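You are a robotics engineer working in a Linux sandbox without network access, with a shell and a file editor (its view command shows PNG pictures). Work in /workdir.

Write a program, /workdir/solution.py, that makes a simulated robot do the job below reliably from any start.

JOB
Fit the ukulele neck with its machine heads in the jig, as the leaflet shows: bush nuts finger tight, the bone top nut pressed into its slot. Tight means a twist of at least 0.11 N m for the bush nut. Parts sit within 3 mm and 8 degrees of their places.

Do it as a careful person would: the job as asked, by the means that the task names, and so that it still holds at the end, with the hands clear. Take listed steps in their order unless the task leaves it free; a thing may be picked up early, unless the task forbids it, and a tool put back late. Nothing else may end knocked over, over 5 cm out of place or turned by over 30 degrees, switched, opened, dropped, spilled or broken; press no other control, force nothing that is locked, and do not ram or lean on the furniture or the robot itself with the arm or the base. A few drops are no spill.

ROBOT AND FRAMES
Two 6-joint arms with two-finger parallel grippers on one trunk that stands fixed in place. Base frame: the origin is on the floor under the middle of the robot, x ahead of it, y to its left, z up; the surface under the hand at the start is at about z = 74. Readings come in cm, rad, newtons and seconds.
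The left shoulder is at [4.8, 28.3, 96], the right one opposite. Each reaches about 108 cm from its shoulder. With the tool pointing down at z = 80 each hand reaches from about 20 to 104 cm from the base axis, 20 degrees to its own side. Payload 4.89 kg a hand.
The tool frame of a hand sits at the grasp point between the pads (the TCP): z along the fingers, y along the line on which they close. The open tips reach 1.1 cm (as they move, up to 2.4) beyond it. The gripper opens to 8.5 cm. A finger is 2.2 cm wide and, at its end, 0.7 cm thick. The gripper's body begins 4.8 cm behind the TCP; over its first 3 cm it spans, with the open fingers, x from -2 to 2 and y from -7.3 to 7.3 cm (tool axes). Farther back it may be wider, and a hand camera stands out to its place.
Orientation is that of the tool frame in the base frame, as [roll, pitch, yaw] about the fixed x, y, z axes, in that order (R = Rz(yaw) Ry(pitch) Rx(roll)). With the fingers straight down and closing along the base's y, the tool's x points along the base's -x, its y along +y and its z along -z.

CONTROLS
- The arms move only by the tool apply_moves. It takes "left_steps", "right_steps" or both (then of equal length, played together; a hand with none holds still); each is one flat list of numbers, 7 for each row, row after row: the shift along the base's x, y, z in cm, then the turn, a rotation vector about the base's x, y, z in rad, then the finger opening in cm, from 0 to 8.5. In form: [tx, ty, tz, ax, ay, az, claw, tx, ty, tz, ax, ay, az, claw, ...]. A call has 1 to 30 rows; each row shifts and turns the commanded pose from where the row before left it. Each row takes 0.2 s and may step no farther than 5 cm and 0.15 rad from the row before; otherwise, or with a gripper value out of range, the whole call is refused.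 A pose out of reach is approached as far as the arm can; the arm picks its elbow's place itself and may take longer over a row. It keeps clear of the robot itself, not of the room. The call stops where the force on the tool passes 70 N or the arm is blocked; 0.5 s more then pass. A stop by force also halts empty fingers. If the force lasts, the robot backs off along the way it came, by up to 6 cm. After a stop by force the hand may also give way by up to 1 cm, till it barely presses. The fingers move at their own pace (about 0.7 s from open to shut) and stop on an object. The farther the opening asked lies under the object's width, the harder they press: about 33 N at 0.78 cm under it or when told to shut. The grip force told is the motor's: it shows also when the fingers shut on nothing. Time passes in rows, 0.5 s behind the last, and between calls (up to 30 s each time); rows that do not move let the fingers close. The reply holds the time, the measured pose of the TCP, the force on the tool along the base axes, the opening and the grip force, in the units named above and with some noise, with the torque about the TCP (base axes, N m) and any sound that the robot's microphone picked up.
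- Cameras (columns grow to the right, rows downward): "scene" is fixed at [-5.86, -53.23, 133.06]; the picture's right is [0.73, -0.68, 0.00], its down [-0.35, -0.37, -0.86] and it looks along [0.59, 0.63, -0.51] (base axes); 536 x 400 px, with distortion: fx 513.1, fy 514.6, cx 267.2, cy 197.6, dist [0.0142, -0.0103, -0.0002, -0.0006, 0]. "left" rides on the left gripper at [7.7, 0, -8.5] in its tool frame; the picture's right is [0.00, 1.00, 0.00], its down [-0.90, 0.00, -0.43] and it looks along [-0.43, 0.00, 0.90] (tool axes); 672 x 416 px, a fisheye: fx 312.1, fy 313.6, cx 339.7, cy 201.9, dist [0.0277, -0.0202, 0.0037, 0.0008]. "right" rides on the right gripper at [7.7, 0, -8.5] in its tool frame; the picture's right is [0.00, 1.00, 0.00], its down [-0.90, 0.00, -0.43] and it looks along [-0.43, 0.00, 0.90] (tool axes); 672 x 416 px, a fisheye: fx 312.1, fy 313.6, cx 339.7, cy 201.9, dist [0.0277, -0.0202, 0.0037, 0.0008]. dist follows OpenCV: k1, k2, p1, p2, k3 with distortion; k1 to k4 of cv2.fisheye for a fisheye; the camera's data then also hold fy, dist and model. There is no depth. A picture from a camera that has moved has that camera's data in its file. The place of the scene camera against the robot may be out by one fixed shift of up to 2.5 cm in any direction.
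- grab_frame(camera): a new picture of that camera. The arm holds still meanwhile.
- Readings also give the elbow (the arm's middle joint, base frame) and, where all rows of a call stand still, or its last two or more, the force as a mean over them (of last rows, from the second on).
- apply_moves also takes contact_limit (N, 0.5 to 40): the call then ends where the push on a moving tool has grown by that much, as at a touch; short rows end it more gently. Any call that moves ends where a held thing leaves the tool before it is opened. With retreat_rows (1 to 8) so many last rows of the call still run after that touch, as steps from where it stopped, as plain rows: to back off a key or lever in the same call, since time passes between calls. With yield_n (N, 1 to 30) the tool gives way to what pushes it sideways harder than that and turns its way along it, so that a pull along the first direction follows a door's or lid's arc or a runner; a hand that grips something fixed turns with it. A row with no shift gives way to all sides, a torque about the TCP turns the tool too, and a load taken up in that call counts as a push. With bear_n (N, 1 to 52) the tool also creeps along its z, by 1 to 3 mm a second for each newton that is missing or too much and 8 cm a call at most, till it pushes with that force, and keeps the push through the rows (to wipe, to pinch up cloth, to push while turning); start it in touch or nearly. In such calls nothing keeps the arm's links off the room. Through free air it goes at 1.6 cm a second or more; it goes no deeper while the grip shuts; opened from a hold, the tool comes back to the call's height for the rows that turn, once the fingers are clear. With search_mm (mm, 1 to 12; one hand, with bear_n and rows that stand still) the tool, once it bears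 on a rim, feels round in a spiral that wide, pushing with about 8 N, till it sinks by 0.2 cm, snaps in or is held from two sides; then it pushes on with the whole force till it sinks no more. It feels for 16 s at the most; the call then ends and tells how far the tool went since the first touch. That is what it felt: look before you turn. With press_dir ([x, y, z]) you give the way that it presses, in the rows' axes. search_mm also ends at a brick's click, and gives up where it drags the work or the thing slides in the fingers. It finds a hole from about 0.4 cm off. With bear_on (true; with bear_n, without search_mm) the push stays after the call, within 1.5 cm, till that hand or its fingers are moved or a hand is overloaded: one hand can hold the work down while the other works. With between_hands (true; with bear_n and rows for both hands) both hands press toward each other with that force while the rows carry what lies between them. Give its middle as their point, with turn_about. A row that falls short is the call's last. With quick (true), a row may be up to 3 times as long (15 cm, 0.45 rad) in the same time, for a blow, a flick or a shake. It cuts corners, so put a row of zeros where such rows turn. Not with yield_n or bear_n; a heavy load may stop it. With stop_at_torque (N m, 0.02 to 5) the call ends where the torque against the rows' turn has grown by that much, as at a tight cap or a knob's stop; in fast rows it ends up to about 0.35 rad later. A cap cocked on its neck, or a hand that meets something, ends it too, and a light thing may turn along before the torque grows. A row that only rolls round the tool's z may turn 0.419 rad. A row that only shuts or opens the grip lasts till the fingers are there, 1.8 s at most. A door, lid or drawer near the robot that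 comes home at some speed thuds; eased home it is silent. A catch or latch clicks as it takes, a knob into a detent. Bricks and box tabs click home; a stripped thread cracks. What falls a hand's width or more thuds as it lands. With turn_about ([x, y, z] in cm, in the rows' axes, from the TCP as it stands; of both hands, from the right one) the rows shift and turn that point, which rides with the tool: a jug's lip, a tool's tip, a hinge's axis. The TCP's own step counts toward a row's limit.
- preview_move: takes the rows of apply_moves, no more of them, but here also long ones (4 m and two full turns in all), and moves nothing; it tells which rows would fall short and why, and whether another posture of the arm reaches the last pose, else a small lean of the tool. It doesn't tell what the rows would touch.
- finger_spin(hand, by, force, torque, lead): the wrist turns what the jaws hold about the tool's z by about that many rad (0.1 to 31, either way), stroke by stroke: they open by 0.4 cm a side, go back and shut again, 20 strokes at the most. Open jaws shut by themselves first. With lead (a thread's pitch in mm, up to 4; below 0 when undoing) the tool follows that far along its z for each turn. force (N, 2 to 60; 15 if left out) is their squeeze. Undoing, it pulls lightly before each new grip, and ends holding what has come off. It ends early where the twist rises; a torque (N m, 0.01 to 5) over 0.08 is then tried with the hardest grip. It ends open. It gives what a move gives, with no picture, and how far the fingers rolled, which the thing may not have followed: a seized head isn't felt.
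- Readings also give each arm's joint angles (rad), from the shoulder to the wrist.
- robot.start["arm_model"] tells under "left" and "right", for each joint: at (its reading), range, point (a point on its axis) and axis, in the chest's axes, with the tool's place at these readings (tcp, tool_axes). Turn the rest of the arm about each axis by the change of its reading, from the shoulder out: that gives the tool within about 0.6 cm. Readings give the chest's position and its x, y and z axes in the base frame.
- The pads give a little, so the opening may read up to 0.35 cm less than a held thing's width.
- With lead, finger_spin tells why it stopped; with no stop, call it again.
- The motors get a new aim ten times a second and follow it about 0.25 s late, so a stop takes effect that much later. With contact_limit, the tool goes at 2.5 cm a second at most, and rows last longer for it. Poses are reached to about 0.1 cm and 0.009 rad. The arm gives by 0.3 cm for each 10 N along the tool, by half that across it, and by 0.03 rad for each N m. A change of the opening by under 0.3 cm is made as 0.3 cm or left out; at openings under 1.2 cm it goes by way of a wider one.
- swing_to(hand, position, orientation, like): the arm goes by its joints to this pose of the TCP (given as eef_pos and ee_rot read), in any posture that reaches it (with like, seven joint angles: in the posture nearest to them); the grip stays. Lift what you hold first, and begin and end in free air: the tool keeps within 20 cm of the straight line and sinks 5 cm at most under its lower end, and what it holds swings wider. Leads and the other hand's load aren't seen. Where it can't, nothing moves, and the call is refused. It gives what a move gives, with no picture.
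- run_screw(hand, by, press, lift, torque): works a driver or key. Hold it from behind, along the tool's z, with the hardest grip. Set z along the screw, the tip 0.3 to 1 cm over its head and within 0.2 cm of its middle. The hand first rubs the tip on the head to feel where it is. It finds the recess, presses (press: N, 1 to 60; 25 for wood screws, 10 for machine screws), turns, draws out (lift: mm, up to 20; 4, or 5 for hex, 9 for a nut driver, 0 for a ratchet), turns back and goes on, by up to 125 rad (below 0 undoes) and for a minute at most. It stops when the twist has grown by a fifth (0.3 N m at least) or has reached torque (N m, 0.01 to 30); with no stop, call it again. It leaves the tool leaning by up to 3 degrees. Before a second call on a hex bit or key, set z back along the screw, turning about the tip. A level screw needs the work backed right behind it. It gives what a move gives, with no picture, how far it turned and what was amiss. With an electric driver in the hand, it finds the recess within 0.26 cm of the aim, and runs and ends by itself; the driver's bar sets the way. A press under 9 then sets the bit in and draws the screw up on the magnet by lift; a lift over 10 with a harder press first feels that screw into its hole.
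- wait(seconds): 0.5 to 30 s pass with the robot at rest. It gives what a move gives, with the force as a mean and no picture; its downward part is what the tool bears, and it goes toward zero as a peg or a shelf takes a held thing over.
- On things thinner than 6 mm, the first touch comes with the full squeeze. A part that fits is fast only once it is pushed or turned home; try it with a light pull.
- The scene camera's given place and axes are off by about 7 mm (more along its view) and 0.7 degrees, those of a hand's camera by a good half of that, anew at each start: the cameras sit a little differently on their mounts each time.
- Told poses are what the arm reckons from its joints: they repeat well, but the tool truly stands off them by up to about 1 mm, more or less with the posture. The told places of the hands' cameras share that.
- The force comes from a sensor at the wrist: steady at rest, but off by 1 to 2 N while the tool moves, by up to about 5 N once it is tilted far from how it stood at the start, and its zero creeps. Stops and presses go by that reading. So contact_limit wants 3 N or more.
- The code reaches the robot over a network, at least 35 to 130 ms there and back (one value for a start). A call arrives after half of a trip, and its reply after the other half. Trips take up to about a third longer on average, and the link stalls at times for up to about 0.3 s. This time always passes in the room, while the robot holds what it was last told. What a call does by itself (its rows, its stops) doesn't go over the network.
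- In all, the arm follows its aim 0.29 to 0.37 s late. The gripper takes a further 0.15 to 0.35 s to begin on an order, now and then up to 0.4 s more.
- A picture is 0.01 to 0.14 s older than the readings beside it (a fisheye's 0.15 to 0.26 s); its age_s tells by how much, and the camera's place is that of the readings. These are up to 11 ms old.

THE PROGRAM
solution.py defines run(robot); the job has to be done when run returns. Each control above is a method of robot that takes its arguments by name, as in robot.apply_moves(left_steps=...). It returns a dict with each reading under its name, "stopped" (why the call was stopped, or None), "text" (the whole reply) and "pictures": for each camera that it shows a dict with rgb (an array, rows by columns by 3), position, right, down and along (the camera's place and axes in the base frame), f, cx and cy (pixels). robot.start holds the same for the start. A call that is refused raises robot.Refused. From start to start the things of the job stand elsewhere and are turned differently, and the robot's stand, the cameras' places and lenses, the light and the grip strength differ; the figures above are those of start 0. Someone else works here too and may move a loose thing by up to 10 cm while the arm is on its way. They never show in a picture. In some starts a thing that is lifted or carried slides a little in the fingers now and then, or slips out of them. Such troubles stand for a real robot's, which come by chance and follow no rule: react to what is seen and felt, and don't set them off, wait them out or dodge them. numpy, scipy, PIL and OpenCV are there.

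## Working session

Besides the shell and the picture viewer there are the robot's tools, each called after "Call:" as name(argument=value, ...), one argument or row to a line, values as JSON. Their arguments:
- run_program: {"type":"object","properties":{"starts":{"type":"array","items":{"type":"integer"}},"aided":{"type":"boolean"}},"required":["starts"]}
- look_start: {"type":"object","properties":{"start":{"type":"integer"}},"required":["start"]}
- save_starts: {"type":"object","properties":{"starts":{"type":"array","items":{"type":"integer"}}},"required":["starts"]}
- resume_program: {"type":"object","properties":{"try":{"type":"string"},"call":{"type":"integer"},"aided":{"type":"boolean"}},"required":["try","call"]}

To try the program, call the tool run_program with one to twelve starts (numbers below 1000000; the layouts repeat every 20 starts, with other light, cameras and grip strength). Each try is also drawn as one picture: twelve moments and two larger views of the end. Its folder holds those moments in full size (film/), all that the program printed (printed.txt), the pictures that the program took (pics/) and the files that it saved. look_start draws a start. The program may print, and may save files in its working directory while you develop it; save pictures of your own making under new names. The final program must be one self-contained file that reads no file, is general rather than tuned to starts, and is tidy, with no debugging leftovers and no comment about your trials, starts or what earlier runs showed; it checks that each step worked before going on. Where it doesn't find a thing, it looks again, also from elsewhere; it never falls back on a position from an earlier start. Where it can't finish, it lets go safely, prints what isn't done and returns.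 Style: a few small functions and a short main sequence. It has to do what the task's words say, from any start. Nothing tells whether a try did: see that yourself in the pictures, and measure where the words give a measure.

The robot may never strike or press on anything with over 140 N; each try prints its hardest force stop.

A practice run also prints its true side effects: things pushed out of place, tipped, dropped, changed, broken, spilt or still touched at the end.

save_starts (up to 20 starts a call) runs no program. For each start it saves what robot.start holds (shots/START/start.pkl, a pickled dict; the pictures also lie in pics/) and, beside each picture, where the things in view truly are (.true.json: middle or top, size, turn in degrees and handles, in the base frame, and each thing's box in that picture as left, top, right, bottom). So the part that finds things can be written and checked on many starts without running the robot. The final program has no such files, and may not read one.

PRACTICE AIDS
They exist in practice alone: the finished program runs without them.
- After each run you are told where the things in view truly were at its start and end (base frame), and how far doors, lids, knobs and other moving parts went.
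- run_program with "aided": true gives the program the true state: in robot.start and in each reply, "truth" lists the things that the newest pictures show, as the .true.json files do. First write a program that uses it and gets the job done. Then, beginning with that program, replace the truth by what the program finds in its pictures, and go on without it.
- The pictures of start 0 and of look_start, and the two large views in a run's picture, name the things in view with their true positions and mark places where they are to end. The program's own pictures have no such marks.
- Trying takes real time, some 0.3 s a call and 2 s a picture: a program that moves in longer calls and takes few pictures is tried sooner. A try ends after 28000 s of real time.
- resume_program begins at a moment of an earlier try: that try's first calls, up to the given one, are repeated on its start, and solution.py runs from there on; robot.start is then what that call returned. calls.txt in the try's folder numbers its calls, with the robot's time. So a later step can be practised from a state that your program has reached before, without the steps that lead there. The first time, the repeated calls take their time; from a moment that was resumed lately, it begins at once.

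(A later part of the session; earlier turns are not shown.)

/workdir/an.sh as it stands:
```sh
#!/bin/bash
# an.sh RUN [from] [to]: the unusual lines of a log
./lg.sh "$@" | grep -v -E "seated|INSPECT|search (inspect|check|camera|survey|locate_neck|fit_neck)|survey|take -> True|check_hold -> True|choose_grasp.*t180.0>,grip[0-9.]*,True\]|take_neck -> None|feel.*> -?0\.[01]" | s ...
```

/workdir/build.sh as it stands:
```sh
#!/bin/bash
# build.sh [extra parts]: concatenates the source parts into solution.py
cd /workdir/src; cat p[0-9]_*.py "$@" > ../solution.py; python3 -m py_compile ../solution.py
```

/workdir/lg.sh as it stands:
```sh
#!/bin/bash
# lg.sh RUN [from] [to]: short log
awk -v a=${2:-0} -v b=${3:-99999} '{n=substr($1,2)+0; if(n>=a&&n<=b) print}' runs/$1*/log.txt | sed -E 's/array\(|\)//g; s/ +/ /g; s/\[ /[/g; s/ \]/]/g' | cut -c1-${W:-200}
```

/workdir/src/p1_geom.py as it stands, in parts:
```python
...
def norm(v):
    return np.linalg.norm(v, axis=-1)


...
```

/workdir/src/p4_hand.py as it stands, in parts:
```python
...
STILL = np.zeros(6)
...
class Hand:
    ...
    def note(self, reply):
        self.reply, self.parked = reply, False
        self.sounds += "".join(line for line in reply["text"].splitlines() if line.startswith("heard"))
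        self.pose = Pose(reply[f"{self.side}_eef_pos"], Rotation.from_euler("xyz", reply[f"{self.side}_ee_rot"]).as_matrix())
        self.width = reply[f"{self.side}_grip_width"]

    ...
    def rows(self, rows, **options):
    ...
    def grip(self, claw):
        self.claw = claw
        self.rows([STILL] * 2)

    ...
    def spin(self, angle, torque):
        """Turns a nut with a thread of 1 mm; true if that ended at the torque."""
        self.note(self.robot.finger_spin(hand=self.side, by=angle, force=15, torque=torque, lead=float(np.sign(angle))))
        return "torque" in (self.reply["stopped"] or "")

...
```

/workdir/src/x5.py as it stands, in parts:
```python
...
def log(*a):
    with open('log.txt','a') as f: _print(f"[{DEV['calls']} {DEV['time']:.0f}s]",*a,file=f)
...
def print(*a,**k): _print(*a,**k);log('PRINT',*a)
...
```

```bash
cd /workdir; grep -i twist runs/023_start20/printed.txt | head; for r in 019 020 021 022 023 024; do echo == $r; head -c 1500 runs/${r}_start20/printed.txt; done
```

```text
    ['time: 695.7', 'fingers rolled: 1.763', 'strokes: 4', 'stopped: the twist at the wrist rose to the torque asked for'] the twist at the wrist rose to the torque asked for
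    left t 695.7 <[61.82 12.17 80.55] yaw 174.6 tilt 179.7> w 2.51 F [-0.5, 1.0, 0.1] T [-0.15, -0.07, -0.02] stop the twist at the wrist rose to the torque asked for
    ['time: 708.2', 'fingers rolled: 0.0', 'strokes: 2', 'stopped: the twist at the wrist rose to the torque asked for'] the twist at the wrist rose to the torque asked for
    left t 708.2 <[61.81 12.18 80.56] yaw 170.3 tilt 179.7> w 2.51 F [-0.7, 1.3, 0.1] T [-0.18, -0.09, -0.01] stop the twist at the wrist rose to the torque asked for
    ['time: 915.0', 'fingers rolled: 3.473', 'strokes: 4', 'stopped: the twist at the wrist rose to the torque asked for'] the twist at the wrist rose to the torque asked for
    left t 915.0 <[61.83  6.98 80.78] yaw 165.6 tilt 179.4> w 2.51 F [-0.2, 0.9, 0.7] T [-0.14, -0.04, -0.01] stop the twist at the wrist rose to the torque asked for
== 019
right 0.871453535702546 0.7890109076064635 <[63.98  9.64 75.22] yaw -89.9 tilt 0.0>
left 0.8642722285733725 0.7803854881214329 <[63.99  9.63 75.17] yaw -89.9 tilt 0.0>
head 0 0.7195114959837142 <[48.4   0.12 73.93] yaw 30.2 tilt 0.0>
  in hand <[-0.01  0.    3.77] yaw -0.2 tilt 179.9> <[ 0.   -0.    3.77] yaw 0.1 tilt 179.9> 0.5839712428536884
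  miss [0.027 0.009 0.014]
  feel 0.28999999999976894 <[ 0.01 -0.   -0.02] yaw -0.1 tilt 0.1>
head 1 0.707299685940835 <[50.86 16.03 73.92] yaw 31.8 tilt 0.0>
  in hand <[0.1  0.   3.78] yaw 0.1 tilt 179.9> <[0.06 0.   3.78] yaw 0.7 tilt 179.9> 0.6269406547385528
  miss [-0.029  0.002 -0.05 ]
  feel 0.18999999999985157 <[-0.03  0.02 -0.06] yaw -0.0 tilt 0.3>
head 2 0.7108456283703856 <[51.12 25.05 73.88] yaw 145.3 tilt 0.0>
  in hand <[-0.07  0.    3.76] yaw -0.0 tilt 179.5> <[-0.12 -0.    3.76] yaw 0.0 tilt 179.5> 0.47820260269843806
  miss [-0.024 -0.024 -0.007]
  feel 0.399999999999698 <[0.02 0.03 0.11] yaw 0.2 tilt 0.1>
head 3 0.6838319044651247 <[61.17 22.04 73.91] yaw 144.2 tilt 0.0>
  in hand <[-0.03  0.    3.78] yaw 0.1 tilt 179.7> <[-0.04  0.    3.78] yaw 0.7 tilt 179.7> 0.4983913757959979
  miss [0.004 0.022 0.003]
  feel 0.23999999999981025 <[ 0.01 -0.01 -0.06] yaw 0.1 tilt 0.0>
   truth machine [([67.5, 12.1, 77.5], -89.0, 0), ([60.5, 7.2, 77.5], 91.0, 0), ([67.5, 6.9, 77.5], -90.0, 0), ([60.4, 12.4, 77.5], 90.0, 0)]
<[ 0.05  0.01 -0.1 ] yaw -0.2 tilt 0.0> 0.649180321424693
<[ 0.02  0.02 -0.09] yaw 0.5 tilt 0.0> 0.6520796854== 020
0.6533667465431984 <[ 0.01  0.01 -0.  ] yaw -0.0 tilt 0.4> [<[-0.06  0.12  0.17] yaw -0.6 tilt 0.9>, <[-0.    0.    0.01] yaw -0.1 tilt 0.5>]
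   truth neck [([64.0, -5.2, 81.3], -90.0, 0)]
<[-0.   -0.01  0.09] yaw -0.0 tilt 0.2>
<[-0.02 -0.06  0.09] yaw -0.0 tilt 0.2>
0.46999999999990116 <[-0.03  0.02  2.53] yaw -0.0 tilt 0.1>
    right t 286.9 <[63.98 -4.84 79.65] yaw -89.9 tilt 179.8> w 3.91 F [-0.1, 0.0, -1.9] T [0.0, -0.04, 0.01] stop stopped in row 10 (right hand): the force on the tool changed by as much as was asked; the commanded pose now lies on the row's line, as far along as the tool got
<[-0.08 -0.14  2.68] yaw 0.6 tilt 1.4>
   truth neck [([64.0, -5.1, 77.6], -90.0, 0)]
   truth machine [([67.5, 12.1, 77.5], -89.0, 0), ([60.5, 7.2, 77.5], 91.0, 0), ([67.5, 6.9, 77.5], -90.0, 0), ([60.4, 12.4, 77.5], 90.0, 0)]
== 021
0.0
neck <[ 0.03 -0.03  2.48] yaw -0.1 tilt 0.0> 0.6307124385159241
   truth neck [([64.0, -5.2, 77.5], -90.0, 0)]
washer 0.7844169621731408 <[53.3  -7.5  75.61] yaw 0.0 tilt 1.5>
  in hand -0.07999999999995829 1.77 <[-0.01  0.    2.09] yaw -179.7 tilt 179.8> <[-0.02 -0.    2.09] yaw -179.7 tilt 179.8> 0.37851942905122715
  feel 0.4799999999996611 [-0.024  0.011  0.286] [-0.8, 0.0, 1.4]
   truth washer [([61.9, 12.2, 78.1], -90.0, 1), ([53.3, -11.7, 75.7], -90.0, 0), ([53.3, -15.9, 75.7], -90.0, 0), ([53.3, -20.1, 75.7], -90.0, 0)]
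   truth washer [([61.9, 12.2, 77.8], -90.0, 0), ([53.3, -11.7, 75.7], -90.0, 0), ([53.3, -15.9, 75.7], -90.0, 0), ([53.3, -20.1, 75.7], -90.0, 0)]
washer 0.787189956610377 <[ 53.28 -11.69  75.61] yaw 0.0 tilt 1.0>
  in hand -0.029999999999986135 1.77 <[0.05 0.   2.07] yaw 179.6 tilt 180.0> <[ 0.02 -0.    2.07] yaw 179.6 tilt 180.0> 0.42838230443920183
  feel 0.49999999999965705 [0.029 0.023 0.294] [-0.7, 0.8, 1.6]
   truth washer [([61.9, 12.2, 77.8], -90.0, 0), ([61.9, 7.0, 78.1], -90.0, 1), ([53.3, -15.9, 75.7], -90.0, 0), ([53.3, -20.1, 75.7], -90.0, 0)]
   truth washer [([61.9, 12.2, 77.8], -90.0, 0), ([61.9, 7.0, 77.8], -90.0, 0), ([53.3, -15.9, 75.7], -90.0, 0), ([53.3, -20.1, 75.7], -90.0, 0)]
washer 0.8045139797128741 <[ 53.28 -15.91  75.59] yaw 0.0 tilt 2.0>
  in hand 0.029999999999986135 1.77 <[0.05 0.   2.18] yaw 180.0 tilt 179.8> <[ 0.01 -0.    2.18] yaw 180.0 tilt 179.8> 0.4641942681989659
  feel 0.6699999999995231 [0.026 0.059 0.511]== 022
nut 0.815201383579426 <[48.74 10.97 74.41] yaw 10.2 tilt 0.0>
  in hand -0.029999999999986135 1.61 <[0.01 0.   2.23] yaw -179.9 tilt 179.7> <[0.02 0.   2.23] yaw -179.9 tilt 179.7> 0.4314995143545836
  feel 0.7599999999992451 [-0.     0.021  0.591] [-1.1, 1.1, 0.9]
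   truth bush nut [([34.4, -1.8, 74.4], -151.0, 0), ([35.4, 2.8, 74.4], -4.0, 0), ([61.9, 12.2, 78.9], -80.0, 0), ([52.0, -4.2, 74.9], -76.0, 38)]
time: 565.9
left_eef_pos: [61.9, 12.28, 80.97]
left_ee_rot: [-3.136, -0.007, 0.749]
left_ft_force: [-0.9, 1.3, 0.3]
left_mean force: [-0.76, 1.05, 0.14]
left_torque: [-0.19, -0.12, -0.02]
left_grip_width: 2.51
left_gripper_force: 0.0
left_joint angles: [0.279, 0.574, 0.0, 1.74, 2.313, 1.58, -2.114]
left_elbow: [28.0, 34.99, 131.69]
right_eef_pos: [45.0, -50.46, 100.03]
right_ee_rot: [-3.138, -0.005, 3.138]
right_ft_force: [0.4, -0.1, 0.0]
right_mean force: [0.09, -0.08, 0.09]
right_torque: [0.01, 0.05, -0.01]
right_grip_width: 8.53
right_gripper_force: 0.1
right_joint angles: [-0.552, -0.218, 0.0, 2.135, 1.913, 1.578, -0.548]
right_elbow: [-1.5, -36.6, 137.5]
chest position: [-0.01, -0.01, 96.0]
chest axes: [[1.0, 0.0, 0.0], [0.0, 1.0, 0.0], [0.0, 0.0, 1.0]]
fingers rolled: 12.008
strokes: 5
['stopped', 'text', 'time', 'left_eef_pos', 'left_ee_rot', 'left_ft_force', 'left_mean force', 'left_torque', 'left_grip_width', 'left_gripper_force', 'left_joint angles', 'left_elbow', 'right_eef_pos', 'right_ee_rot', 'right_ft_force', 'right_mean force', 'right_torque', 'right_grip== 023
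    left t 670.7 <[61.83 12.21 80.53] yaw 108.6 tilt 179.8> w 2.51 F [-0.7, 1.0, 0.5] T [-0.14, -0.12, -0.02] stop None
    ['time: 695.7', 'fingers rolled: 1.763', 'strokes: 4', 'stopped: the twist at the wrist rose to the torque asked for'] the twist at the wrist rose to the torque asked for
    left t 695.7 <[61.82 12.17 80.55] yaw 174.6 tilt 179.7> w 2.51 F [-0.5, 1.0, 0.1] T [-0.15, -0.07, -0.02] stop the twist at the wrist rose to the torque asked for
   truth bush nut [([34.4, -1.8, 74.4], -151.0, 0), ([35.4, 2.8, 74.4], -4.0, 0), ([61.9, 12.2, 78.3], -96.0, 0), ([52.0, -4.2, 74.9], -76.0, 38)]
    ['time: 708.2', 'fingers rolled: 0.0', 'strokes: 2', 'stopped: the twist at the wrist rose to the torque asked for'] the twist at the wrist rose to the torque asked for
    left t 708.2 <[61.81 12.18 80.56] yaw 170.3 tilt 179.7> w 2.51 F [-0.7, 1.3, 0.1] T [-0.18, -0.09, -0.01] stop the twist at the wrist rose to the torque asked for
   truth bush nut [([34.4, -1.8, 74.4], -151.0, 0), ([35.4, 2.8, 74.4], -4.0, 0), ([61.9, 12.2, 78.3], -101.0, 0), ([52.0, -4.2, 74.9], -76.0, 38)]
nut 0.7654646088577302 <[34.36 -1.77 74.4 ] yaw 0.2 tilt 0.0>
  in hand -0.04999999999997216 1.61 <[0.01 0.   2.27] yaw -180.0 tilt 179.6> <[0.04 0.   2.27] yaw -180.0 tilt 179.6> 0.3915918651448581
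  feel 0.7099999999992836 [0.012 0.028 0.58 ] [-0.9, 1.2, 0.4]
   truth bush nut [([61.9, 7.0, 78.9], -149.0, 0), ([35.4, 2.8, 74.4], -4.0, 0), ([61.9, 12.2, 78.3], -101.0, 0), ([52.0, -4.2, 74.9], -76.0,== 024
neck <[-0.01 -0.05  2.47] yaw 1.0 tilt 1.3> 0.5424642774295543
bone 0.7179454435106698 <[ 57.   -29.97  74.55] yaw 26.8 tilt 0.0>
1.8063546170212552 -0.645268807151806
  in hand 0.02000000000000023 0.56 <[-0.05  0.    2.54] yaw -90.0 tilt 180.0> <[-0.07 -0.    2.54] yaw -90.0 tilt 177.3> 0.534862604494604
  feel 0.18999999999982498 <[ 6.28 -0.    0.96] yaw -0.1 tilt 0.1> [-0.2, -0.4, 1.1]
   truth bone [([64.0, 3.3, 78.7], 91.0, 2)]
    ['time: 975.5', "right joints allow a turn about the tool's z of: [2.443, -3.491]"] None
    right t 975.5 <[63.97  3.39 81.17] yaw -179.0 tilt 178.6> w 0.56 F [-1.6, -1.4, 8.1] T [0.04, 0.0, 0.01] stop None
<[6.25 0.06 0.93] yaw -0.1 tilt 0.1>
   truth bone [([64.1, 3.4, 78.7], 91.0, 2)]
   truth neck [([64.2, -5.1, 77.5], -89.0, 0)]
    ['time: 977.9', "right joints allow a turn about the tool's z of: [2.443, -3.491]", 'heard: snap'] None
    right t 977.9 <[63.99  3.37 81.11] yaw -179.0 tilt 179.0> w 0.56 F [-3.2, -2.2, 14.4] T [-0.09, 0.23, 0.0] stop None
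<[6.27 0.06 0.87] yaw -0.1 tilt 0.3>
   truth bone [([64.1, 3.4, 78.6], 91.0, 1)]
   truth neck [([64.2, -5.1, 77.5], -89.0, 0)]
    ['time: 980.3', "right joints allow a turn about the tool's z of: [2.443, -3.491]"] None
    right t 980.3 <[63.99  3.38 81.09] yaw -179.0 tilt 179.1> w 0.56 F [-6.0, -4.0, 26.4] T [-0.2, 0.41, -0.01] stop None
<[6.27 0.05 0.85] yaw -0.1 tilt 0.5>
   truth bone [([64.1, 3.4, 78.6], 91.0, 1)]
   truth neck [([64.2, -5.1, 77.5], -89.0, 0)]
neck <[-0.01 -0.07  
```

```bash
cd /workdir; cat > src/x13.py <<'EOF'

def devhand(robot,side='left',claw=0.0):
    h=Hand.__new__(Hand);h.robot=robot;h.side=side;h.claw=claw;h.base=np.array([6,42. if side=='left' else -42,0]);h.held=None;h.sounds=''
    h.note(robot.apply_moves(**{side+'_steps':[0,0,0,0,0,0,claw]*2}));return h
def truth(robot,p):
    T=robot.grab_frame(camera='left')['truth'];out=[]
    for n in('bush nut','washer','machine','ukulele neck'):
        c=[t for t in T if n in t['name'] and 'stand' not in t['name']]
        if c:
            t=min(c,key=lambda t:norm(np.array(t['centre'][:2])-p[:2]));out.append(f"{n[:4]} {t['centre']} y{t['yaw']:.0f}")
    return ' | '.join(out)
def run(robot):
    h=devhand(robot,'left',robot.start['left_grip_width']);p=h.pose.p
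    print('before',truth(robot,p))
    h.spin(18,0.17);print([l for l in h.reply['text'].splitlines() if not l.startswith(('left_','right','chest'))]);print(truth(robot,p))
    h.claw=2.7
    def tq(n=3):
        r=[]
        for _ in range(n): h.rows([STILL]*2);r.append(h.reply['left_torque'][2])
        return np.round(r,2)
    print('open',tq(5),np.degrees(h.pose.yaw),h.width,[k for k in h.reply if 'left' in k])
    h.grip(0);print('shut',tq(5),np.degrees(h.pose.yaw),h.width,h.reply['left_gripper_force'],truth(robot,p))
    for k in range(30):
        h.rows([np.r_[0,0,0,0,0,-.03]]);t=h.reply['left_torque'][2]
        print(k,f"{np.degrees(h.pose.yaw):.1f}",t,tq(),h.width,h.reply['left_ft_force'],truth(robot,p) if k%2 else '')
    h.grip(2.7);print('open',tq(5),truth(robot,p))
EOF
./build.sh x13.py
```

```text
(no output)
```

Call:
resume_program(
  try="052_start221",
  call=617,
  aided=true,
)

```text
start 221: the program ran to its end; ended at 1335 s after 158 calls; force stops 0; side effects: none; picture: runs/053_start221/film.png
truly, at the start (base frame, cm): ukulele neck middle [54.3, -13.5, 76.7], turned -7.0 degrees; machine head middle [47.8, 8.9, 76.3], turned 26.0 degrees; bush washer middle [53.3, -7.5, 75.7], turned -90.0 degrees; machine head middle [39.4, 17.8, 76.3], turned 38.0 degrees; bush washer middle [53.3, -11.7, 75.8], turned -90.0 degrees; machine head middle [62.7, 23.8, 76.3], turned -55.0 degrees; bush washer middle [53.2, -16.2, 75.7], turned -93.0 degrees; machine head middle [49.0, 18.5, 76.3], turned 30.0 degrees; bush washer middle [53.3, -20.1, 75.7], turned -90.0 degrees; bush nut middle [46.9, -0.3, 74.4], turned 164.0 degrees; bush nut middle [52.9, -30.9, 74.4], turned -162.0 degrees; bush nut middle [53.6, -1.3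, 74.4], turned -118.0 degrees; bush nut middle [54.2, -24.2, 75.2], turned 1.0 degrees; bone top nut middle [41.2, -27.8, 74.5], turned 59.0 degrees; address label middle [58.8, 34.0, 81.5], turned -90.0 degrees; new board middle [52.5, -50.0, 75.2], turned -90.0 degrees
truly, at the end (base frame, cm): ukulele neck middle [63.8, -5.2, 77.5], turned -91.0 degrees; machine head middle [60.5, 7.2, 77.5], turned 90.0 degrees; bush washer middle [66.1, 7.0, 77.8], turned -121.0 degrees; machine head middle [67.5, 6.8, 77.5], turned -90.0 degrees; bush washer middle [66.1, 12.2, 77.8], turned -120.0 degrees; machine head middle [67.6, 12.0, 77.5], turned -90.0 degrees; bush washer middle [62.0, 7.0, 77.8], turned -117.0 degrees; machine head middle [60.5, 12.4, 77.5], turned 89.0 degrees; bush washer middle [61.9, 12.2, 77.8], turned -126.0 degrees; bush nut middle [66.1, 12.2, 78.9], turned 120.0 degrees; bush nut middle [61.9, 7.0, 78.9], turned 60.0 degrees; bush nut middle [66.1, 7.0, 78.9], turned -120.0 degrees; bush nut middle [61.9, 12.2, 78.3], turned 140.0 degrees; bone top nut middle [41.2, -27.8, 74.5], turned 59.0 degrees; address label middle [58.8, 34.0, 81.5], turned -90.0 degrees; label feeder middle [63.1, 34.0, 77.7], turned -90.0 degrees
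truly, parts that move: blue mailer right outer wall turns from 90 (shut) to 0 (open) degrees: -0 at the start, -0 to -0 on the way, -0 at the end; blue mailer right wall top turns from 90 (shut) to 0 (open) degrees: -0 at the start, -0 to -0 on the way, -0 at the end; blue mailer right inner wall turns from 90 (shut) to 0 (open) degrees: -0 at the start, -0 to -0 on the way, -0 at the end; blue mailer right front ear turns from 90 (shut) to 0 (open) degrees: -0 at the start, -0 to -0 on the way, -0 at the end
[60.5, 12.5, 77.5] y88 | ukul [63.9, -5.2, 77.5] y-90
10 -6.4 0.31 [0.14 0.12 0.12] 1.63 [-0.5, -0.3, -0.1] 
11 -8.2 0.33 [0.17 0.13 0.13] 1.68 [-0.4, -0.3, 0.0] bush [61.9, 12.2, 78.3] y146 | wash [61.9, 12.2, 77.8] y-122 | mach [60.5, 12.5, 77.5] y88 | ukul [63.8, -5.2, 77.5] y-91
12 -9.9 0.32 [0.15 0.12 0.11] 1.68 [-0.2, -0.2, -0.3] 
13 -10.8 0.27 [0.12 0.1  0.11] 1.68 [1.2, 2.6, -0.4] bush [61.9, 12.2, 78.3] y146 | wash [61.9, 12.2, 77.8] y-122 | mach [60.5, 12.5, 77.5] y88 | ukul [63.8, -5.2, 77.6] y-91
14 -11.1 0.09 [0.09 0.09 0.1 ] 1.68 [1.0, 2.5, -0.3] 
15 -11.3 0.19 [0.13 0.12 0.1 ] 1.68 [0.2, 6.0, -0.1] bush [61.9, 12.2, 78.3] y145 | wash [61.9, 12.2, 77.8] y-122 | mach [60.5, 12.5, 77.5] y88 | ukul [63.8, -5.2, 77.6] y-91
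16 -11.6 0.22 [0.13 0.12 0.12] 1.68 [1.3, 8.9, -0.2] 
17 -11.8 0.12 [0.11 0.11 0.12] 1.68 [2.3, 11.4, 0.0] bush [61.9, 12.2, 78.3] y145 | wash [61.8, 12.2, 77.8] y-123 | mach [60.4, 12.4, 77.5] y88 | ukul [63.8, -5.2, 77.6] y-91
18 -11.7 0.13 [0.15 0.13 0.13] 1.68 [1.3, 15.6, 0.4] 
19 -12.0 0.18 [0.13 0.12 0.11] 1.68 [2.9, 17.2, 0.4] bush [61.8, 12.2, 78.3] y145 | wash [61.8, 12.2, 77.8] y-123 | mach [60.4, 12.4, 77.5] y88 | ukul [63.8, -5.3, 77.6] y-91
20 -12.1 0.13 [0.12 0.12 0.12] 1.68 [3.4, 19.3, 0.5] 
21 -12.2 0.16 [0.13 0.13 0.13] 1.68 [2.3, 22.7, 0.8] bush [61.8, 12.2, 78.3] y144 | wash [61.8, 12.2, 77.8] y-123 | mach [60.4, 12.4, 77.5] y89 | ukul [63.8, -5.3, 77.6] y-90
22 -12.2 0.13 [0.14 0.14 0.14] 1.68 [2.9, 23.1, 0.9] 
23 -12.6 0.21 [0.15 0.15 0.15] 1.68 [2.3, 26.7, 1.5] bush [61.7, 12.2, 78.3] y144 | wash [61.7, 12.2, 77.8] y-124 | mach [60.3, 12.4, 77.5] y90 | ukul [63.8, -5.3, 77.7] y-90
24 -12.7 0.14 [0.14 0.14 0.15] 1.68 [3.2, 29.2, 1.3] 
25 -12.7 0.17 [0.15 0.16 0.16] 1.68 [3.8, 30.6, 1.6] bush [61.7, 12.2, 78.4] y143 | wash [61.7, 12.2, 77.8] y-124 | mach [60.3, 12.3, 77.5] y90 | ukul [63.7, -5.3, 77.7] y-90
26 -13.0 0.21 [0.16 0.16 0.16] 1.68 [3.5, 34.9, 2.4] 
27 -13.1 0.17 [0.17 0.18 0.34] 1.63 [1.9, 37.0, 7.2] bush [61.6, 12.2, 78.4] y142 | wash [61.6, 12.2, 77.9] y-125 | mach [60.2, 12.3, 77.4] y90 | ukul [63.7, -5.3, 77.8] y-90
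28 -13.2 0.24 [0.2  0.2  0.19] 1.63 [3.8, 42.1, 5.0] 
29 -13.3 0.19 [0.19 0.19 0.19] 1.63 [4.6, 44.5, 5.3] bush [61.6, 12.2, 78.4] y140 | wash [61.6, 12.2, 77.9] y-125 | mach [60.2, 12.3, 77.4] y90 | ukul [63.6, -5.3, 77.8] y-90
open [0.   0.   0.01 0.   0.01] bush [61.9, 12.2, 78.3] y140 | wash [61.9, 12.2, 77.8] y-126 | mach [60.5, 12.4, 77.5] y89 | ukul [63.8, -5.2, 77.5] y-91
```

```bash
cd /workdir; cat runs/053_start221/printed.txt | cut -c1-260 | head -24
```

```text
before bush [61.9, 12.2, 78.3] y-80 | wash [61.9, 12.2, 77.8] y-118 | mach [60.5, 12.5, 77.5] y88 | ukul [64.0, -5.2, 77.5] y-90
['time: 1180.5', 'fingers rolled: 1.326', 'strokes: 3', 'stopped: the twist at the wrist rose to the torque asked for']
bush [61.9, 12.2, 78.3] y162 | wash [61.9, 12.2, 77.8] y-117 | mach [60.5, 12.4, 77.5] y88 | ukul [64.1, -5.2, 77.5] y-90
open [ 0.    0.   -0.01  0.   -0.01] 11.802930579694959 2.53 ['left_eef_pos', 'left_ee_rot', 'left_ft_force', 'left_mean force', 'left_torque', 'left_grip_width', 'left_gripper_force', 'left_joint angles', 'left_elbow', "left joints allow a turn about the tool
shut [-0.01 -0.01 -0.01 -0.01  0.  ] 11.802930579694959 1.6 26.6 bush [61.9, 12.2, 78.3] y162 | wash [61.9, 12.2, 77.8] y-117 | mach [60.5, 12.4, 77.5] y88 | ukul [64.1, -5.2, 77.5] y-90
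0 10.6 0.14 [0.06 0.05 0.03] 1.6 [0.3, -0.1, -0.3] 
1 8.7 0.16 [0.05 0.03 0.04] 1.6 [-0.3, -0.2, -0.1] bush [61.9, 12.2, 78.3] y160 | wash [61.9, 12.2, 77.8] y-118 | mach [60.5, 12.5, 77.5] y88 | ukul [64.0, -5.2, 77.5] y-90
2 7.2 0.22 [0.08 0.05 0.05] 1.63 [-0.1, -0.1, 0.0] 
3 5.5 0.24 [0.09 0.06 0.07] 1.63 [-0.3, -0.4, -0.1] bush [61.9, 12.2, 78.3] y157 | wash [61.9, 12.2, 77.8] y-119 | mach [60.5, 12.5, 77.5] y88 | ukul [64.0, -5.2, 77.5] y-90
4 3.9 0.26 [0.09 0.07 0.06] 1.63 [-0.5, -0.6, -0.4] 
5 1.9 0.25 [0.08 0.05 0.06] 1.63 [-0.1, -0.2, -0.4] bush [61.9, 12.2, 78.3] y154 | wash [61.9, 12.2, 77.8] y-119 | mach [60.5, 12.5, 77.5] y88 | ukul [64.0, -5.2, 77.5] y-90
6 0.5 0.27 [0.1  0.07 0.07] 1.63 [-0.2, -0.6, -0.4] 
7 -1.3 0.28 [0.12 0.09 0.09] 1.63 [-0.1, -0.1, -0.4] bush [61.9, 12.2, 78.3] y151 | wash [61.9, 12.2, 77.8] y-120 | mach [60.5, 12.5, 77.5] y88 | ukul [63.9, -5.2, 77.5] y-90
8 -2.8 0.3 [0.14 0.12 0.11] 1.63 [-0.4, -0.5, 0.0] 
9 -4.6 0.29 [0.13 0.12 0.12] 1.63 [-0.3, -0.6, -0.3] bush [61.9, 12.2, 78.3] y148 | wash [61.9, 12.2, 77.8] y-121 | mach [60.5, 12.5, 77.5] y88 | ukul [63.9, -5.2, 77.5] y-90
10 -6.4 0.31 [0.14 0.12 0.12] 1.63 [-0.5, -0.3, -0.1] 
11 -8.2 0.33 [0.17 0.13 0.13] 1.68 [-0.4, -0.3, 0.0] bush [61.9, 12.2, 78.3] y146 | wash [61.9, 12.2, 77.8] y-122 | mach [60.5, 12.5, 77.5] y88 | ukul [63.8, -5.2, 77.5] y-91
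12 -9.9 0.32 [0.15 0.12 0.11] 1.68 [-0.2, -0.2, -0.3] 
13 -10.8 0.27 [0.12 0.1  0.11] 1.68 [1.2, 2.6, -0.4] bush [61.9, 12.2, 78.3] y146 | wash [61.9, 12.2, 77.8] y-122 | mach [60.5, 12.5, 77.5] y88 | ukul [63.8, -5.2, 77.6] y-91
14 -11.1 0.09 [0.09 0.09 0.1 ] 1.68 [1.0, 2.5, -0.3] 
15 -11.3 0.19 [0.13 0.12 0.1 ] 1.68 [0.2, 6.0, -0.1] bush [61.9, 12.2, 78.3] y145 | wash [61.9, 12.2, 77.8] y-122 | mach [60.5, 12.5, 77.5] y88 | ukul [63.8, -5.2, 77.6] y-91
16 -11.6 0.22 [0.13 0.12 0.12] 1.68 [1.3, 8.9, -0.2] 
17 -11.8 0.12 [0.11 0.11 0.12] 1.68 [2.3, 11.4, 0.0] bush [61.9, 12.2, 78.3] y145 | wash [61.8, 12.2, 77.8] y-123 | mach [60.4, 12.4, 77.5] y88 | ukul [63.8, -5.2, 77.6] y-91
18 -11.7 0.13 [0.15 0.13 0.13] 1.68 [1.3, 15.6, 0.4] 
```

```bash
cd /workdir; python3 - <<'EOF'
s=open('src/x13.py').read()
s=s[:s.index('def run(robot)')]+'''
def run(robot):
    import time;t0=time.time()
    h=devhand(robot,'left',robot.start['left_grip_width']);p=h.pose.p
    h.spin(18,0.17);print(truth(robot,p))
    h.claw=2.7
    def tq():
        r=[h.reply['left_torque'][2]]
        for n in (2,8): h.rows([STILL]*n);r.append(h.reply['left_torque'][2])
        return np.round(r,2)
    def show(tag,look=True): print(tag,f"{np.degrees(h.pose.yaw):.1f}",tq(),h.width,truth(robot,p) if look else '')
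    def roll(deg,n=1): h.rows([np.r_[0,0,0,0,0,np.radians(deg)/n]]*n)
    roll(120-7,14);show('back, 7 deg ahead')
    h.grip(0);show('shut')
    h.grip(2.7);roll(7);h.grip(0);show('shut aligned')
    for k in range(4): roll(-5,3);show('step')
    h.grip(2.7);roll(4);h.grip(0);show('regrip')
    for k in range(2): roll(-1.7);show('step')
    h.grip(2.7);roll(1);h.grip(0);show('regrip')
    for k in range(10): roll(7,4);show('loosen',k%2)
    h.grip(2.7)
    print(time.time()-t0)
'''
open('src/x13.py','w').write(s)
EOF
./build.sh x13.py
```

```text
(no output)
```

Call:
resume_program(
  try="052_start221",
  call=617,
  aided=true,
)

```text
start 221: the program ran to its end; ended at 1297 s after 89 calls; force stops 0; side effects: none; picture: runs/054_start221/film.png
truly, at the start (base frame, cm): ukulele neck middle [54.3, -13.5, 76.7], turned -7.0 degrees; machine head middle [47.8, 8.9, 76.3], turned 26.0 degrees; bush washer middle [53.3, -7.5, 75.7], turned -90.0 degrees; machine head middle [39.4, 17.8, 76.3], turned 38.0 degrees; bush washer middle [53.3, -11.7, 75.8], turned -90.0 degrees; machine head middle [62.7, 23.8, 76.3], turned -55.0 degrees; bush washer middle [53.2, -16.2, 75.7], turned -93.0 degrees; machine head middle [49.0, 18.5, 76.3], turned 30.0 degrees; bush washer middle [53.3, -20.1, 75.7], turned -90.0 degrees; bush nut middle [46.9, -0.3, 74.4], turned 164.0 degrees; bush nut middle [52.9, -30.9, 74.4], turned -162.0 degrees; bush nut middle [53.6, -1.3, 74.4], turned -118.0 degrees; bush nut middle [54.2, -24.2, 75.2], turned 1.0 degrees; bone top nut middle [41.2, -27.8, 74.5], turned 59.0 degrees; address label middle [58.8, 34.0, 81.5], turned -90.0 degrees; new board middle [52.5, -50.0, 75.2], turned -90.0 degrees
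truly, at the end (base frame, cm): ukulele neck middle [64.3, -5.1, 77.5], turned -89.0 degrees; machine head middle [60.5, 7.2, 77.5], turned 90.0 degrees; bush washer middle [66.2, 7.1, 77.8], turned -120.0 degrees; machine head middle [67.6, 6.9, 77.5], turned -90.0 degrees; bush washer middle [66.1, 12.3, 77.8], turned -118.0 degrees; machine head middle [67.6, 12.1, 77.5], turned -90.0 degrees; bush washer middle [62.0, 7.0, 77.8], turned -115.0 degrees; machine head middle [60.4, 12.4, 77.5], turned 91.0 degrees; bush washer middle [61.8, 12.2, 77.8], turned -115.0 degrees; bush nut middle [66.1, 12.3, 78.9], turned 120.0 degrees; bush nut middle [61.9, 7.0, 78.9], turned 60.0 degrees; bush nut middle [66.1, 7.1, 78.9], turned -120.0 degrees; bush nut middle [61.9, 12.2, 78.3], turned -148.0 degrees; bone top nut middle [41.2, -27.8, 74.5], turned 59.0 degrees; address label middle [58.8, 34.0, 81.5], turned -90.0 degrees; label feeder middle [63.1, 34.0, 77.7], turned -90.0 degrees
.9, 12.2, 77.8] y-118 | mach [60.5, 12.5, 77.5] y88 | ukul [64.1, -5.2, 77.5] y-90
shut aligned 131.7 [ 0.    0.   -0.01] 1.6 bush [61.9, 12.2, 78.3] y161 | wash [61.9, 12.2, 77.8] y-118 | mach [60.5, 12.4, 77.5] y88 | ukul [64.1, -5.2, 77.5] y-90
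step 127.3 [0.24 0.1  0.07] 1.6 bush [61.9, 12.2, 78.3] y157 | wash [61.9, 12.2, 77.8] y-118 | mach [60.5, 12.5, 77.5] y88 | ukul [64.0, -5.2, 77.5] y-90
step 122.4 [0.25 0.1  0.09] 1.6 bush [61.9, 12.2, 78.3] y153 | wash [61.9, 12.2, 77.8] y-119 | mach [60.5, 12.5, 77.5] y88 | ukul [64.0, -5.2, 77.5] y-90
step 117.4 [0.3  0.13 0.12] 1.63 bush [61.9, 12.2, 78.3] y149 | wash [61.9, 12.2, 77.8] y-119 | mach [60.5, 12.5, 77.5] y88 | ukul [63.9, -5.2, 77.5] y-90
step 112.3 [0.29 0.1  0.08] 1.68 bush [61.9, 12.2, 78.3] y148 | wash [61.9, 12.2, 77.8] y-120 | mach [60.5, 12.5, 77.5] y88 | ukul [63.9, -5.2, 77.5] y-90
regrip 115.9 [0.1  0.08 0.08] 1.63 bush [61.9, 12.2, 78.3] y148 | wash [61.9, 12.2, 77.8] y-120 | mach [60.5, 12.5, 77.5] y88 | ukul [63.9, -5.2, 77.5] y-90
step 114.7 [0.33 0.15 0.12] 1.63 bush [61.9, 12.2, 78.3] y147 | wash [61.9, 12.2, 77.8] y-120 | mach [60.5, 12.5, 77.5] y88 | ukul [63.9, -5.2, 77.5] y-90
step 113.0 [0.34 0.16 0.12] 1.63 bush [61.9, 12.2, 78.3] y147 | wash [61.9, 12.2, 77.8] y-121 | mach [60.5, 12.5, 77.5] y88 | ukul [63.9, -5.2, 77.5] y-90
regrip 113.7 [0.1  0.1  0.11] 1.63 bush [61.9, 12.2, 78.3] y147 | wash [61.9, 12.2, 77.8] y-121 | mach [60.5, 12.5, 77.5] y88 | ukul [63.9, -5.2, 77.5] y-90
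loosen 120.0 [-0.13 -0.09 -0.08] 1.6 
loosen 127.0 [-0.23 -0.1  -0.08] 1.63 bush [61.9, 12.2, 78.3] y155 | wash [61.8, 12.3, 77.8] y-118 | mach [60.4, 12.4, 77.5] y90 | ukul [64.3, -5.1, 77.6] y-89
loosen 134.0 [-0.18 -0.1  -0.07] 1.63 
loosen 141.2 [-0.15 -0.07 -0.05] 1.63 bush [61.9, 12.3, 78.3] y170 | wash [61.8, 12.3, 77.8] y-117 | mach [60.4, 12.4, 77.5] y90 | ukul [64.3, -5.1, 77.6] y-89
loosen 148.4 [-0.09 -0.05 -0.03] 1.6 
loosen 155.5 [-0.05 -0.02 -0.01] 1.6 bush [61.9, 12.2, 78.3] y-176 | wash [61.8, 12.2, 77.8] y-116 | mach [60.4, 12.4, 77.5] y90 | ukul [64.3, -5.1, 77.5] y-89
loosen 162.3 [-0.05 -0.01 -0.01] 1.6 
loosen 169.2 [-0.02  0.    0.01] 1.6 bush [61.9, 12.2, 78.3] y-162 | wash [61.8, 12.2, 77.8] y-116 | mach [60.4, 12.4, 77.5] y90 | ukul [64.3, -5.1, 77.5] y-89
loosen 176.3 [-0.02 -0.01 -0.01] 1.6 
loosen -176.5 [-0.01  0.    0.01] 1.6 bush [61.9, 12.2, 78.3] y-148 | wash [61.8, 12.2, 77.8] y-115 | mach [60.4, 12.4, 77.5] y91 | ukul [64.3, -5.1, 77.5] y-89
530.2594704627991
```

```bash
cd /workdir; cat runs/054_start221/printed.txt | cut -c1-200
```

```text
bush [61.9, 12.2, 78.3] y161 | wash [61.9, 12.2, 77.8] y-117 | mach [60.5, 12.4, 77.5] y88 | ukul [64.1, -5.2, 77.5] y-90
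back, 7 deg ahead 125.1 [0.   0.01 0.01] 2.53 bush [61.9, 12.2, 78.3] y161 | wash [61.9, 12.2, 77.8] y-117 | mach [60.5, 12.4, 77.5] y88 | ukul [64.1, -5.2, 77.5] y-90
shut 125.1 [0.08 0.08 0.08] 1.68 bush [61.9, 12.2, 78.3] y161 | wash [61.9, 12.2, 77.8] y-118 | mach [60.5, 12.5, 77.5] y88 | ukul [64.1, -5.2, 77.5] y-90
shut aligned 131.7 [ 0.    0.   -0.01] 1.6 bush [61.9, 12.2, 78.3] y161 | wash [61.9, 12.2, 77.8] y-118 | mach [60.5, 12.4, 77.5] y88 | ukul [64.1, -5.2, 77.5] y-90
step 127.3 [0.24 0.1  0.07] 1.6 bush [61.9, 12.2, 78.3] y157 | wash [61.9, 12.2, 77.8] y-118 | mach [60.5, 12.5, 77.5] y88 | ukul [64.0, -5.2, 77.5] y-90
step 122.4 [0.25 0.1  0.09] 1.6 bush [61.9, 12.2, 78.3] y153 | wash [61.9, 12.2, 77.8] y-119 | mach [60.5, 12.5, 77.5] y88 | ukul [64.0, -5.2, 77.5] y-90
step 117.4 [0.3  0.13 0.12] 1.63 bush [61.9, 12.2, 78.3] y149 | wash [61.9, 12.2, 77.8] y-119 | mach [60.5, 12.5, 77.5] y88 | ukul [63.9, -5.2, 77.5] y-90
step 112.3 [0.29 0.1  0.08] 1.68 bush [61.9, 12.2, 78.3] y148 | wash [61.9, 12.2, 77.8] y-120 | mach [60.5, 12.5, 77.5] y88 | ukul [63.9, -5.2, 77.5] y-90
regrip 115.9 [0.1  0.08 0.08] 1.63 bush [61.9, 12.2, 78.3] y148 | wash [61.9, 12.2, 77.8] y-120 | mach [60.5, 12.5, 77.5] y88 | ukul [63.9, -5.2, 77.5] y-90
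step 114.7 [0.33 0.15 0.12] 1.63 bush [61.9, 12.2, 78.3] y147 | wash [61.9, 12.2, 77.8] y-120 | mach [60.5, 12.5, 77.5] y88 | ukul [63.9, -5.2, 77.5] y-90
step 113.0 [0.34 0.16 0.12] 1.63 bush [61.9, 12.2, 78.3] y147 | wash [61.9, 12.2, 77.8] y-121 | mach [60.5, 12.5, 77.5] y88 | ukul [63.9, -5.2, 77.5] y-90
regrip 113.7 [0.1  0.1  0.11] 1.63 bush [61.9, 12.2, 78.3] y147 | wash [61.9, 12.2, 77.8] y-121 | mach [60.5, 12.5, 77.5] y88 | ukul [63.9, -5.2, 77.5] y-90
loosen 120.0 [-0.13 -0.09 -0.08] 1.6 
loosen 127.0 [-0.23 -0.1  -0.08] 1.63 bush [61.9, 12.2, 78.3] y155 | wash [61.8, 12.3, 77.8] y-118 | mach [60.4, 12.4, 77.5] y90 | ukul [64.3, -5.1, 77.6] y-89
loosen 134.0 [-0.18 -0.1  -0.07] 1.63 
loosen 141.2 [-0.15 -0.07 -0.05] 1.63 bush [61.9, 12.3, 78.3] y170 | wash [61.8, 12.3, 77.8] y-117 | mach [60.4, 12.4, 77.5] y90 | ukul [64.3, -5.1, 77.6] y-89
loosen 148.4 [-0.09 -0.05 -0.03] 1.6 
loosen 155.5 [-0.05 -0.02 -0.01] 1.6 bush [61.9, 12.2, 78.3] y-176 | wash [61.8, 12.2, 77.8] y-116 | mach [60.4, 12.4, 77.5] y90 | ukul [64.3, -5.1, 77.5] y-89
loosen 162.3 [-0.05 -0.01 -0.01] 1.6 
loosen 169.2 [-0.02  0.    0.01] 1.6 bush [61.9, 12.2, 78.3] y-162 | wash [61.8, 12.2, 77.8] y-116 | mach [60.4, 12.4, 77.5] y90 | ukul [64.3, -5.1, 77.5] y-89
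loosen 176.3 [-0.02 -0.01 -0.01] 1.6 
loosen -176.5 [-0.01  0.    0.01] 1.6 bush [61.9, 12.2, 78.3] y-148 | wash [61.8, 12.2, 77.8] y-115 | mach [60.4, 12.4, 77.5] y91 | ukul [64.3, -5.1, 77.5] y-89
530.2594704627991
```

```bash
cd /workdir; for r in 220 221 223 224 226 227 232 233 234 235; do echo "== $r $(tail -1 runs/052_start$r/log.txt)"; grep -h "PRINT" runs/052_start$r/log.txt | grep -v Done | cut -c1-140; python3 - <<EOF
import re
L=open('runs/052_start$r/log.txt').read().splitlines()
v=[]
for i,l in enumerate(L):
    if 'weigh' in l and i and ('take -> True' in L[i-1]):
        a=l.split('weigh')[1].split();v.append(float(a[1])-float(a[2]))
print('weigh max',sorted(round(x,2) for x in v)[-4:],len(v))
EOF
done
```

```text
== 220 [1203 2566s] END real 4255
[164 277s] PRINT Trying again: stopped in row 6 (left hand): the held thing left the tool; the commanded pose is now the measured one
[640 1041s] PRINT Trying again: stopped in row 1 (left hand): the held thing left the tool; the commanded pose is now the measured one
weigh max [0.53, 0.6, 0.68, 1.09] 17
== 221 [853 1974s] END real 3402
[434 736s] PRINT Trying again: a bush nut isn't where it was last seen
weigh max [0.82, 0.91, 1.0, 1.1] 14
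== 223 [975 2180s] END real 3905
[39 81s] PRINT Trying again: a machine head isn't where it was last seen
[147 271s] PRINT Trying again: stopped in row 7 (left hand): the held thing left the tool; the commanded pose is now the measured one
weigh max [0.79, 0.84, 1.03, 1.49] 16
== 224 [1069 2222s] END real 3913
[265 400s] PRINT Trying again: a machine head isn't where it was last seen
[848 1909s] PRINT Trying again: stopped in row 6 (right hand): the held thing left the tool; the commanded pose is now the measured one
weigh max [1.01, 1.1, 1.35, 1.71] 17
== 226 [961 2147s] END real 3810
[332 563s] PRINT Trying again: a washer isn't where it was last seen
[457 764s] PRINT Trying again: a bush nut isn't where it was last seen
weigh max [0.89, 1.07, 1.31, 1.33] 15
== 227 [912 2131s] END real 3698
[61 119s] PRINT Trying again: a machine head isn't where it was last seen
[463 802s] PRINT Trying again: stopped in row 6 (right hand): the held thing left the tool; the commanded pose is now the measured one
weigh max [0.86, 0.92, 1.07, 1.07] 15
== 232 [1159 2417s] END real 4025
weigh max [0.89, 0.92, 1.06, 1.09] 21
== 233 [902 2029s] END real 3573
weigh max [0.74, 0.76, 0.79, 1.7] 16
== 234 [1554 3362s] END real 5794
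[49 100s] PRINT Trying again: stopped in row 8 (left hand): the held thing left the tool; the commanded pose is now the measured one
[904 2166s] PRINT Trying again: stopped in row 8 (left hand): the held thing left the tool; the commanded pose is now the measured one
[1551 3355s] PRINT Not done: bone nut into its slot; measure
weigh max [1.16, 1.17, 1.28, 1.35] 40
== 235 [970 2061s] END real 3560
[434 688s] PRINT Trying again: a washer isn't where it was last seen
weigh max [0.62, 0.63, 0.76, 0.77] 15
```

```bash
cd /workdir; W=150 ./an.sh 052_start234 0 420 | grep -v weigh | head -70
```

```text
[39] locate machine head -> [0.64,<[51.88 29.21 74.08] y137.1 t0.0>]
[49] !! apply_moves stopped in row 8 (left hand: the held thing left the tool; the commanded pose is now the measured one []
[49] PRINT Trying again: stopped in row 8 (left hand: the held thing left the tool; the commanded pose is now the measured one
[90] locate machine head -> [0.62,<[61.23 13.74 74.] y-85.6 t0.0>]
[106] insert -> True
[122] locate machine head -> [0.64,<[62.96 5.48 74.01] y-89.2 t0.0>]
[138] insert -> True
[154] locate machine head -> [0.60,<[62.47 20.91 74.09] y37.9 t0.0>]
[159] feel left -2.5 -> 1.42
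[161] take -> False
[174] locate machine head -> [0.56,<[62.46 20.94 74.01] y37.8 t0.0>]
[179] feel left -2.5 -> 1.58
[181] take -> False
[194] locate machine head -> [0.55,<[62.47 20.91 74.06] y38.2 t0.0>]
[199] feel left -2.5 -> 1.61
[201] take -> False
[214] locate machine head -> [0.58,<[62.49 20.93 74.08] y37.9 t0.0>]
[219] feel left -2.5 -> 1.59
[221] take -> False
[234] locate machine head -> [0.56,<[62.48 20.92 74.06] y38.1 t0.0>]
[234] choose_grasp -> [<[61.74 20.61 77.79] y23.1 t180.0>,<[0.8 -0. 3.73] y-15.0 t180.0>,grip0.95,False]
[242] free_spot left -0.00 -> <[56.5 25. 74.] y161.4 t180.0>
[246] feel left -4. -> 1.64
[249] set_down left machine head -> None
[262] locate machine head -> [0.63,<[56.55 25.02 74.07] y177.1 t0.0>]
[281] insert -> True
[297] locate machine head -> [0.56,<[61.58 23.64 75.05] y-76.5 t89.7>]
[297] choose_grasp -> [<[64.83 24.44 76.82] y13.2 t154.2>,<[-2.25 -0. 3.05] y90.0 t116.1>,grip0.95,False]
[305] free_spot left 1.12 -> <[55. 22. 74.] y67.8 t116.1>
[309] feel left -4. -> 1.53
[312] set_down left machine head -> None
[325] locate machine head -> [0.62,<[55. 22.06 74.04] y-21.0 t0.0>]
[341] insert -> True
[351] PRINT Done: machine heads into the jig
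[380] feel right -3.73 -> 0.38
[380] lower_neck -> True
[420] PRINT Done: neck onto the posts
```

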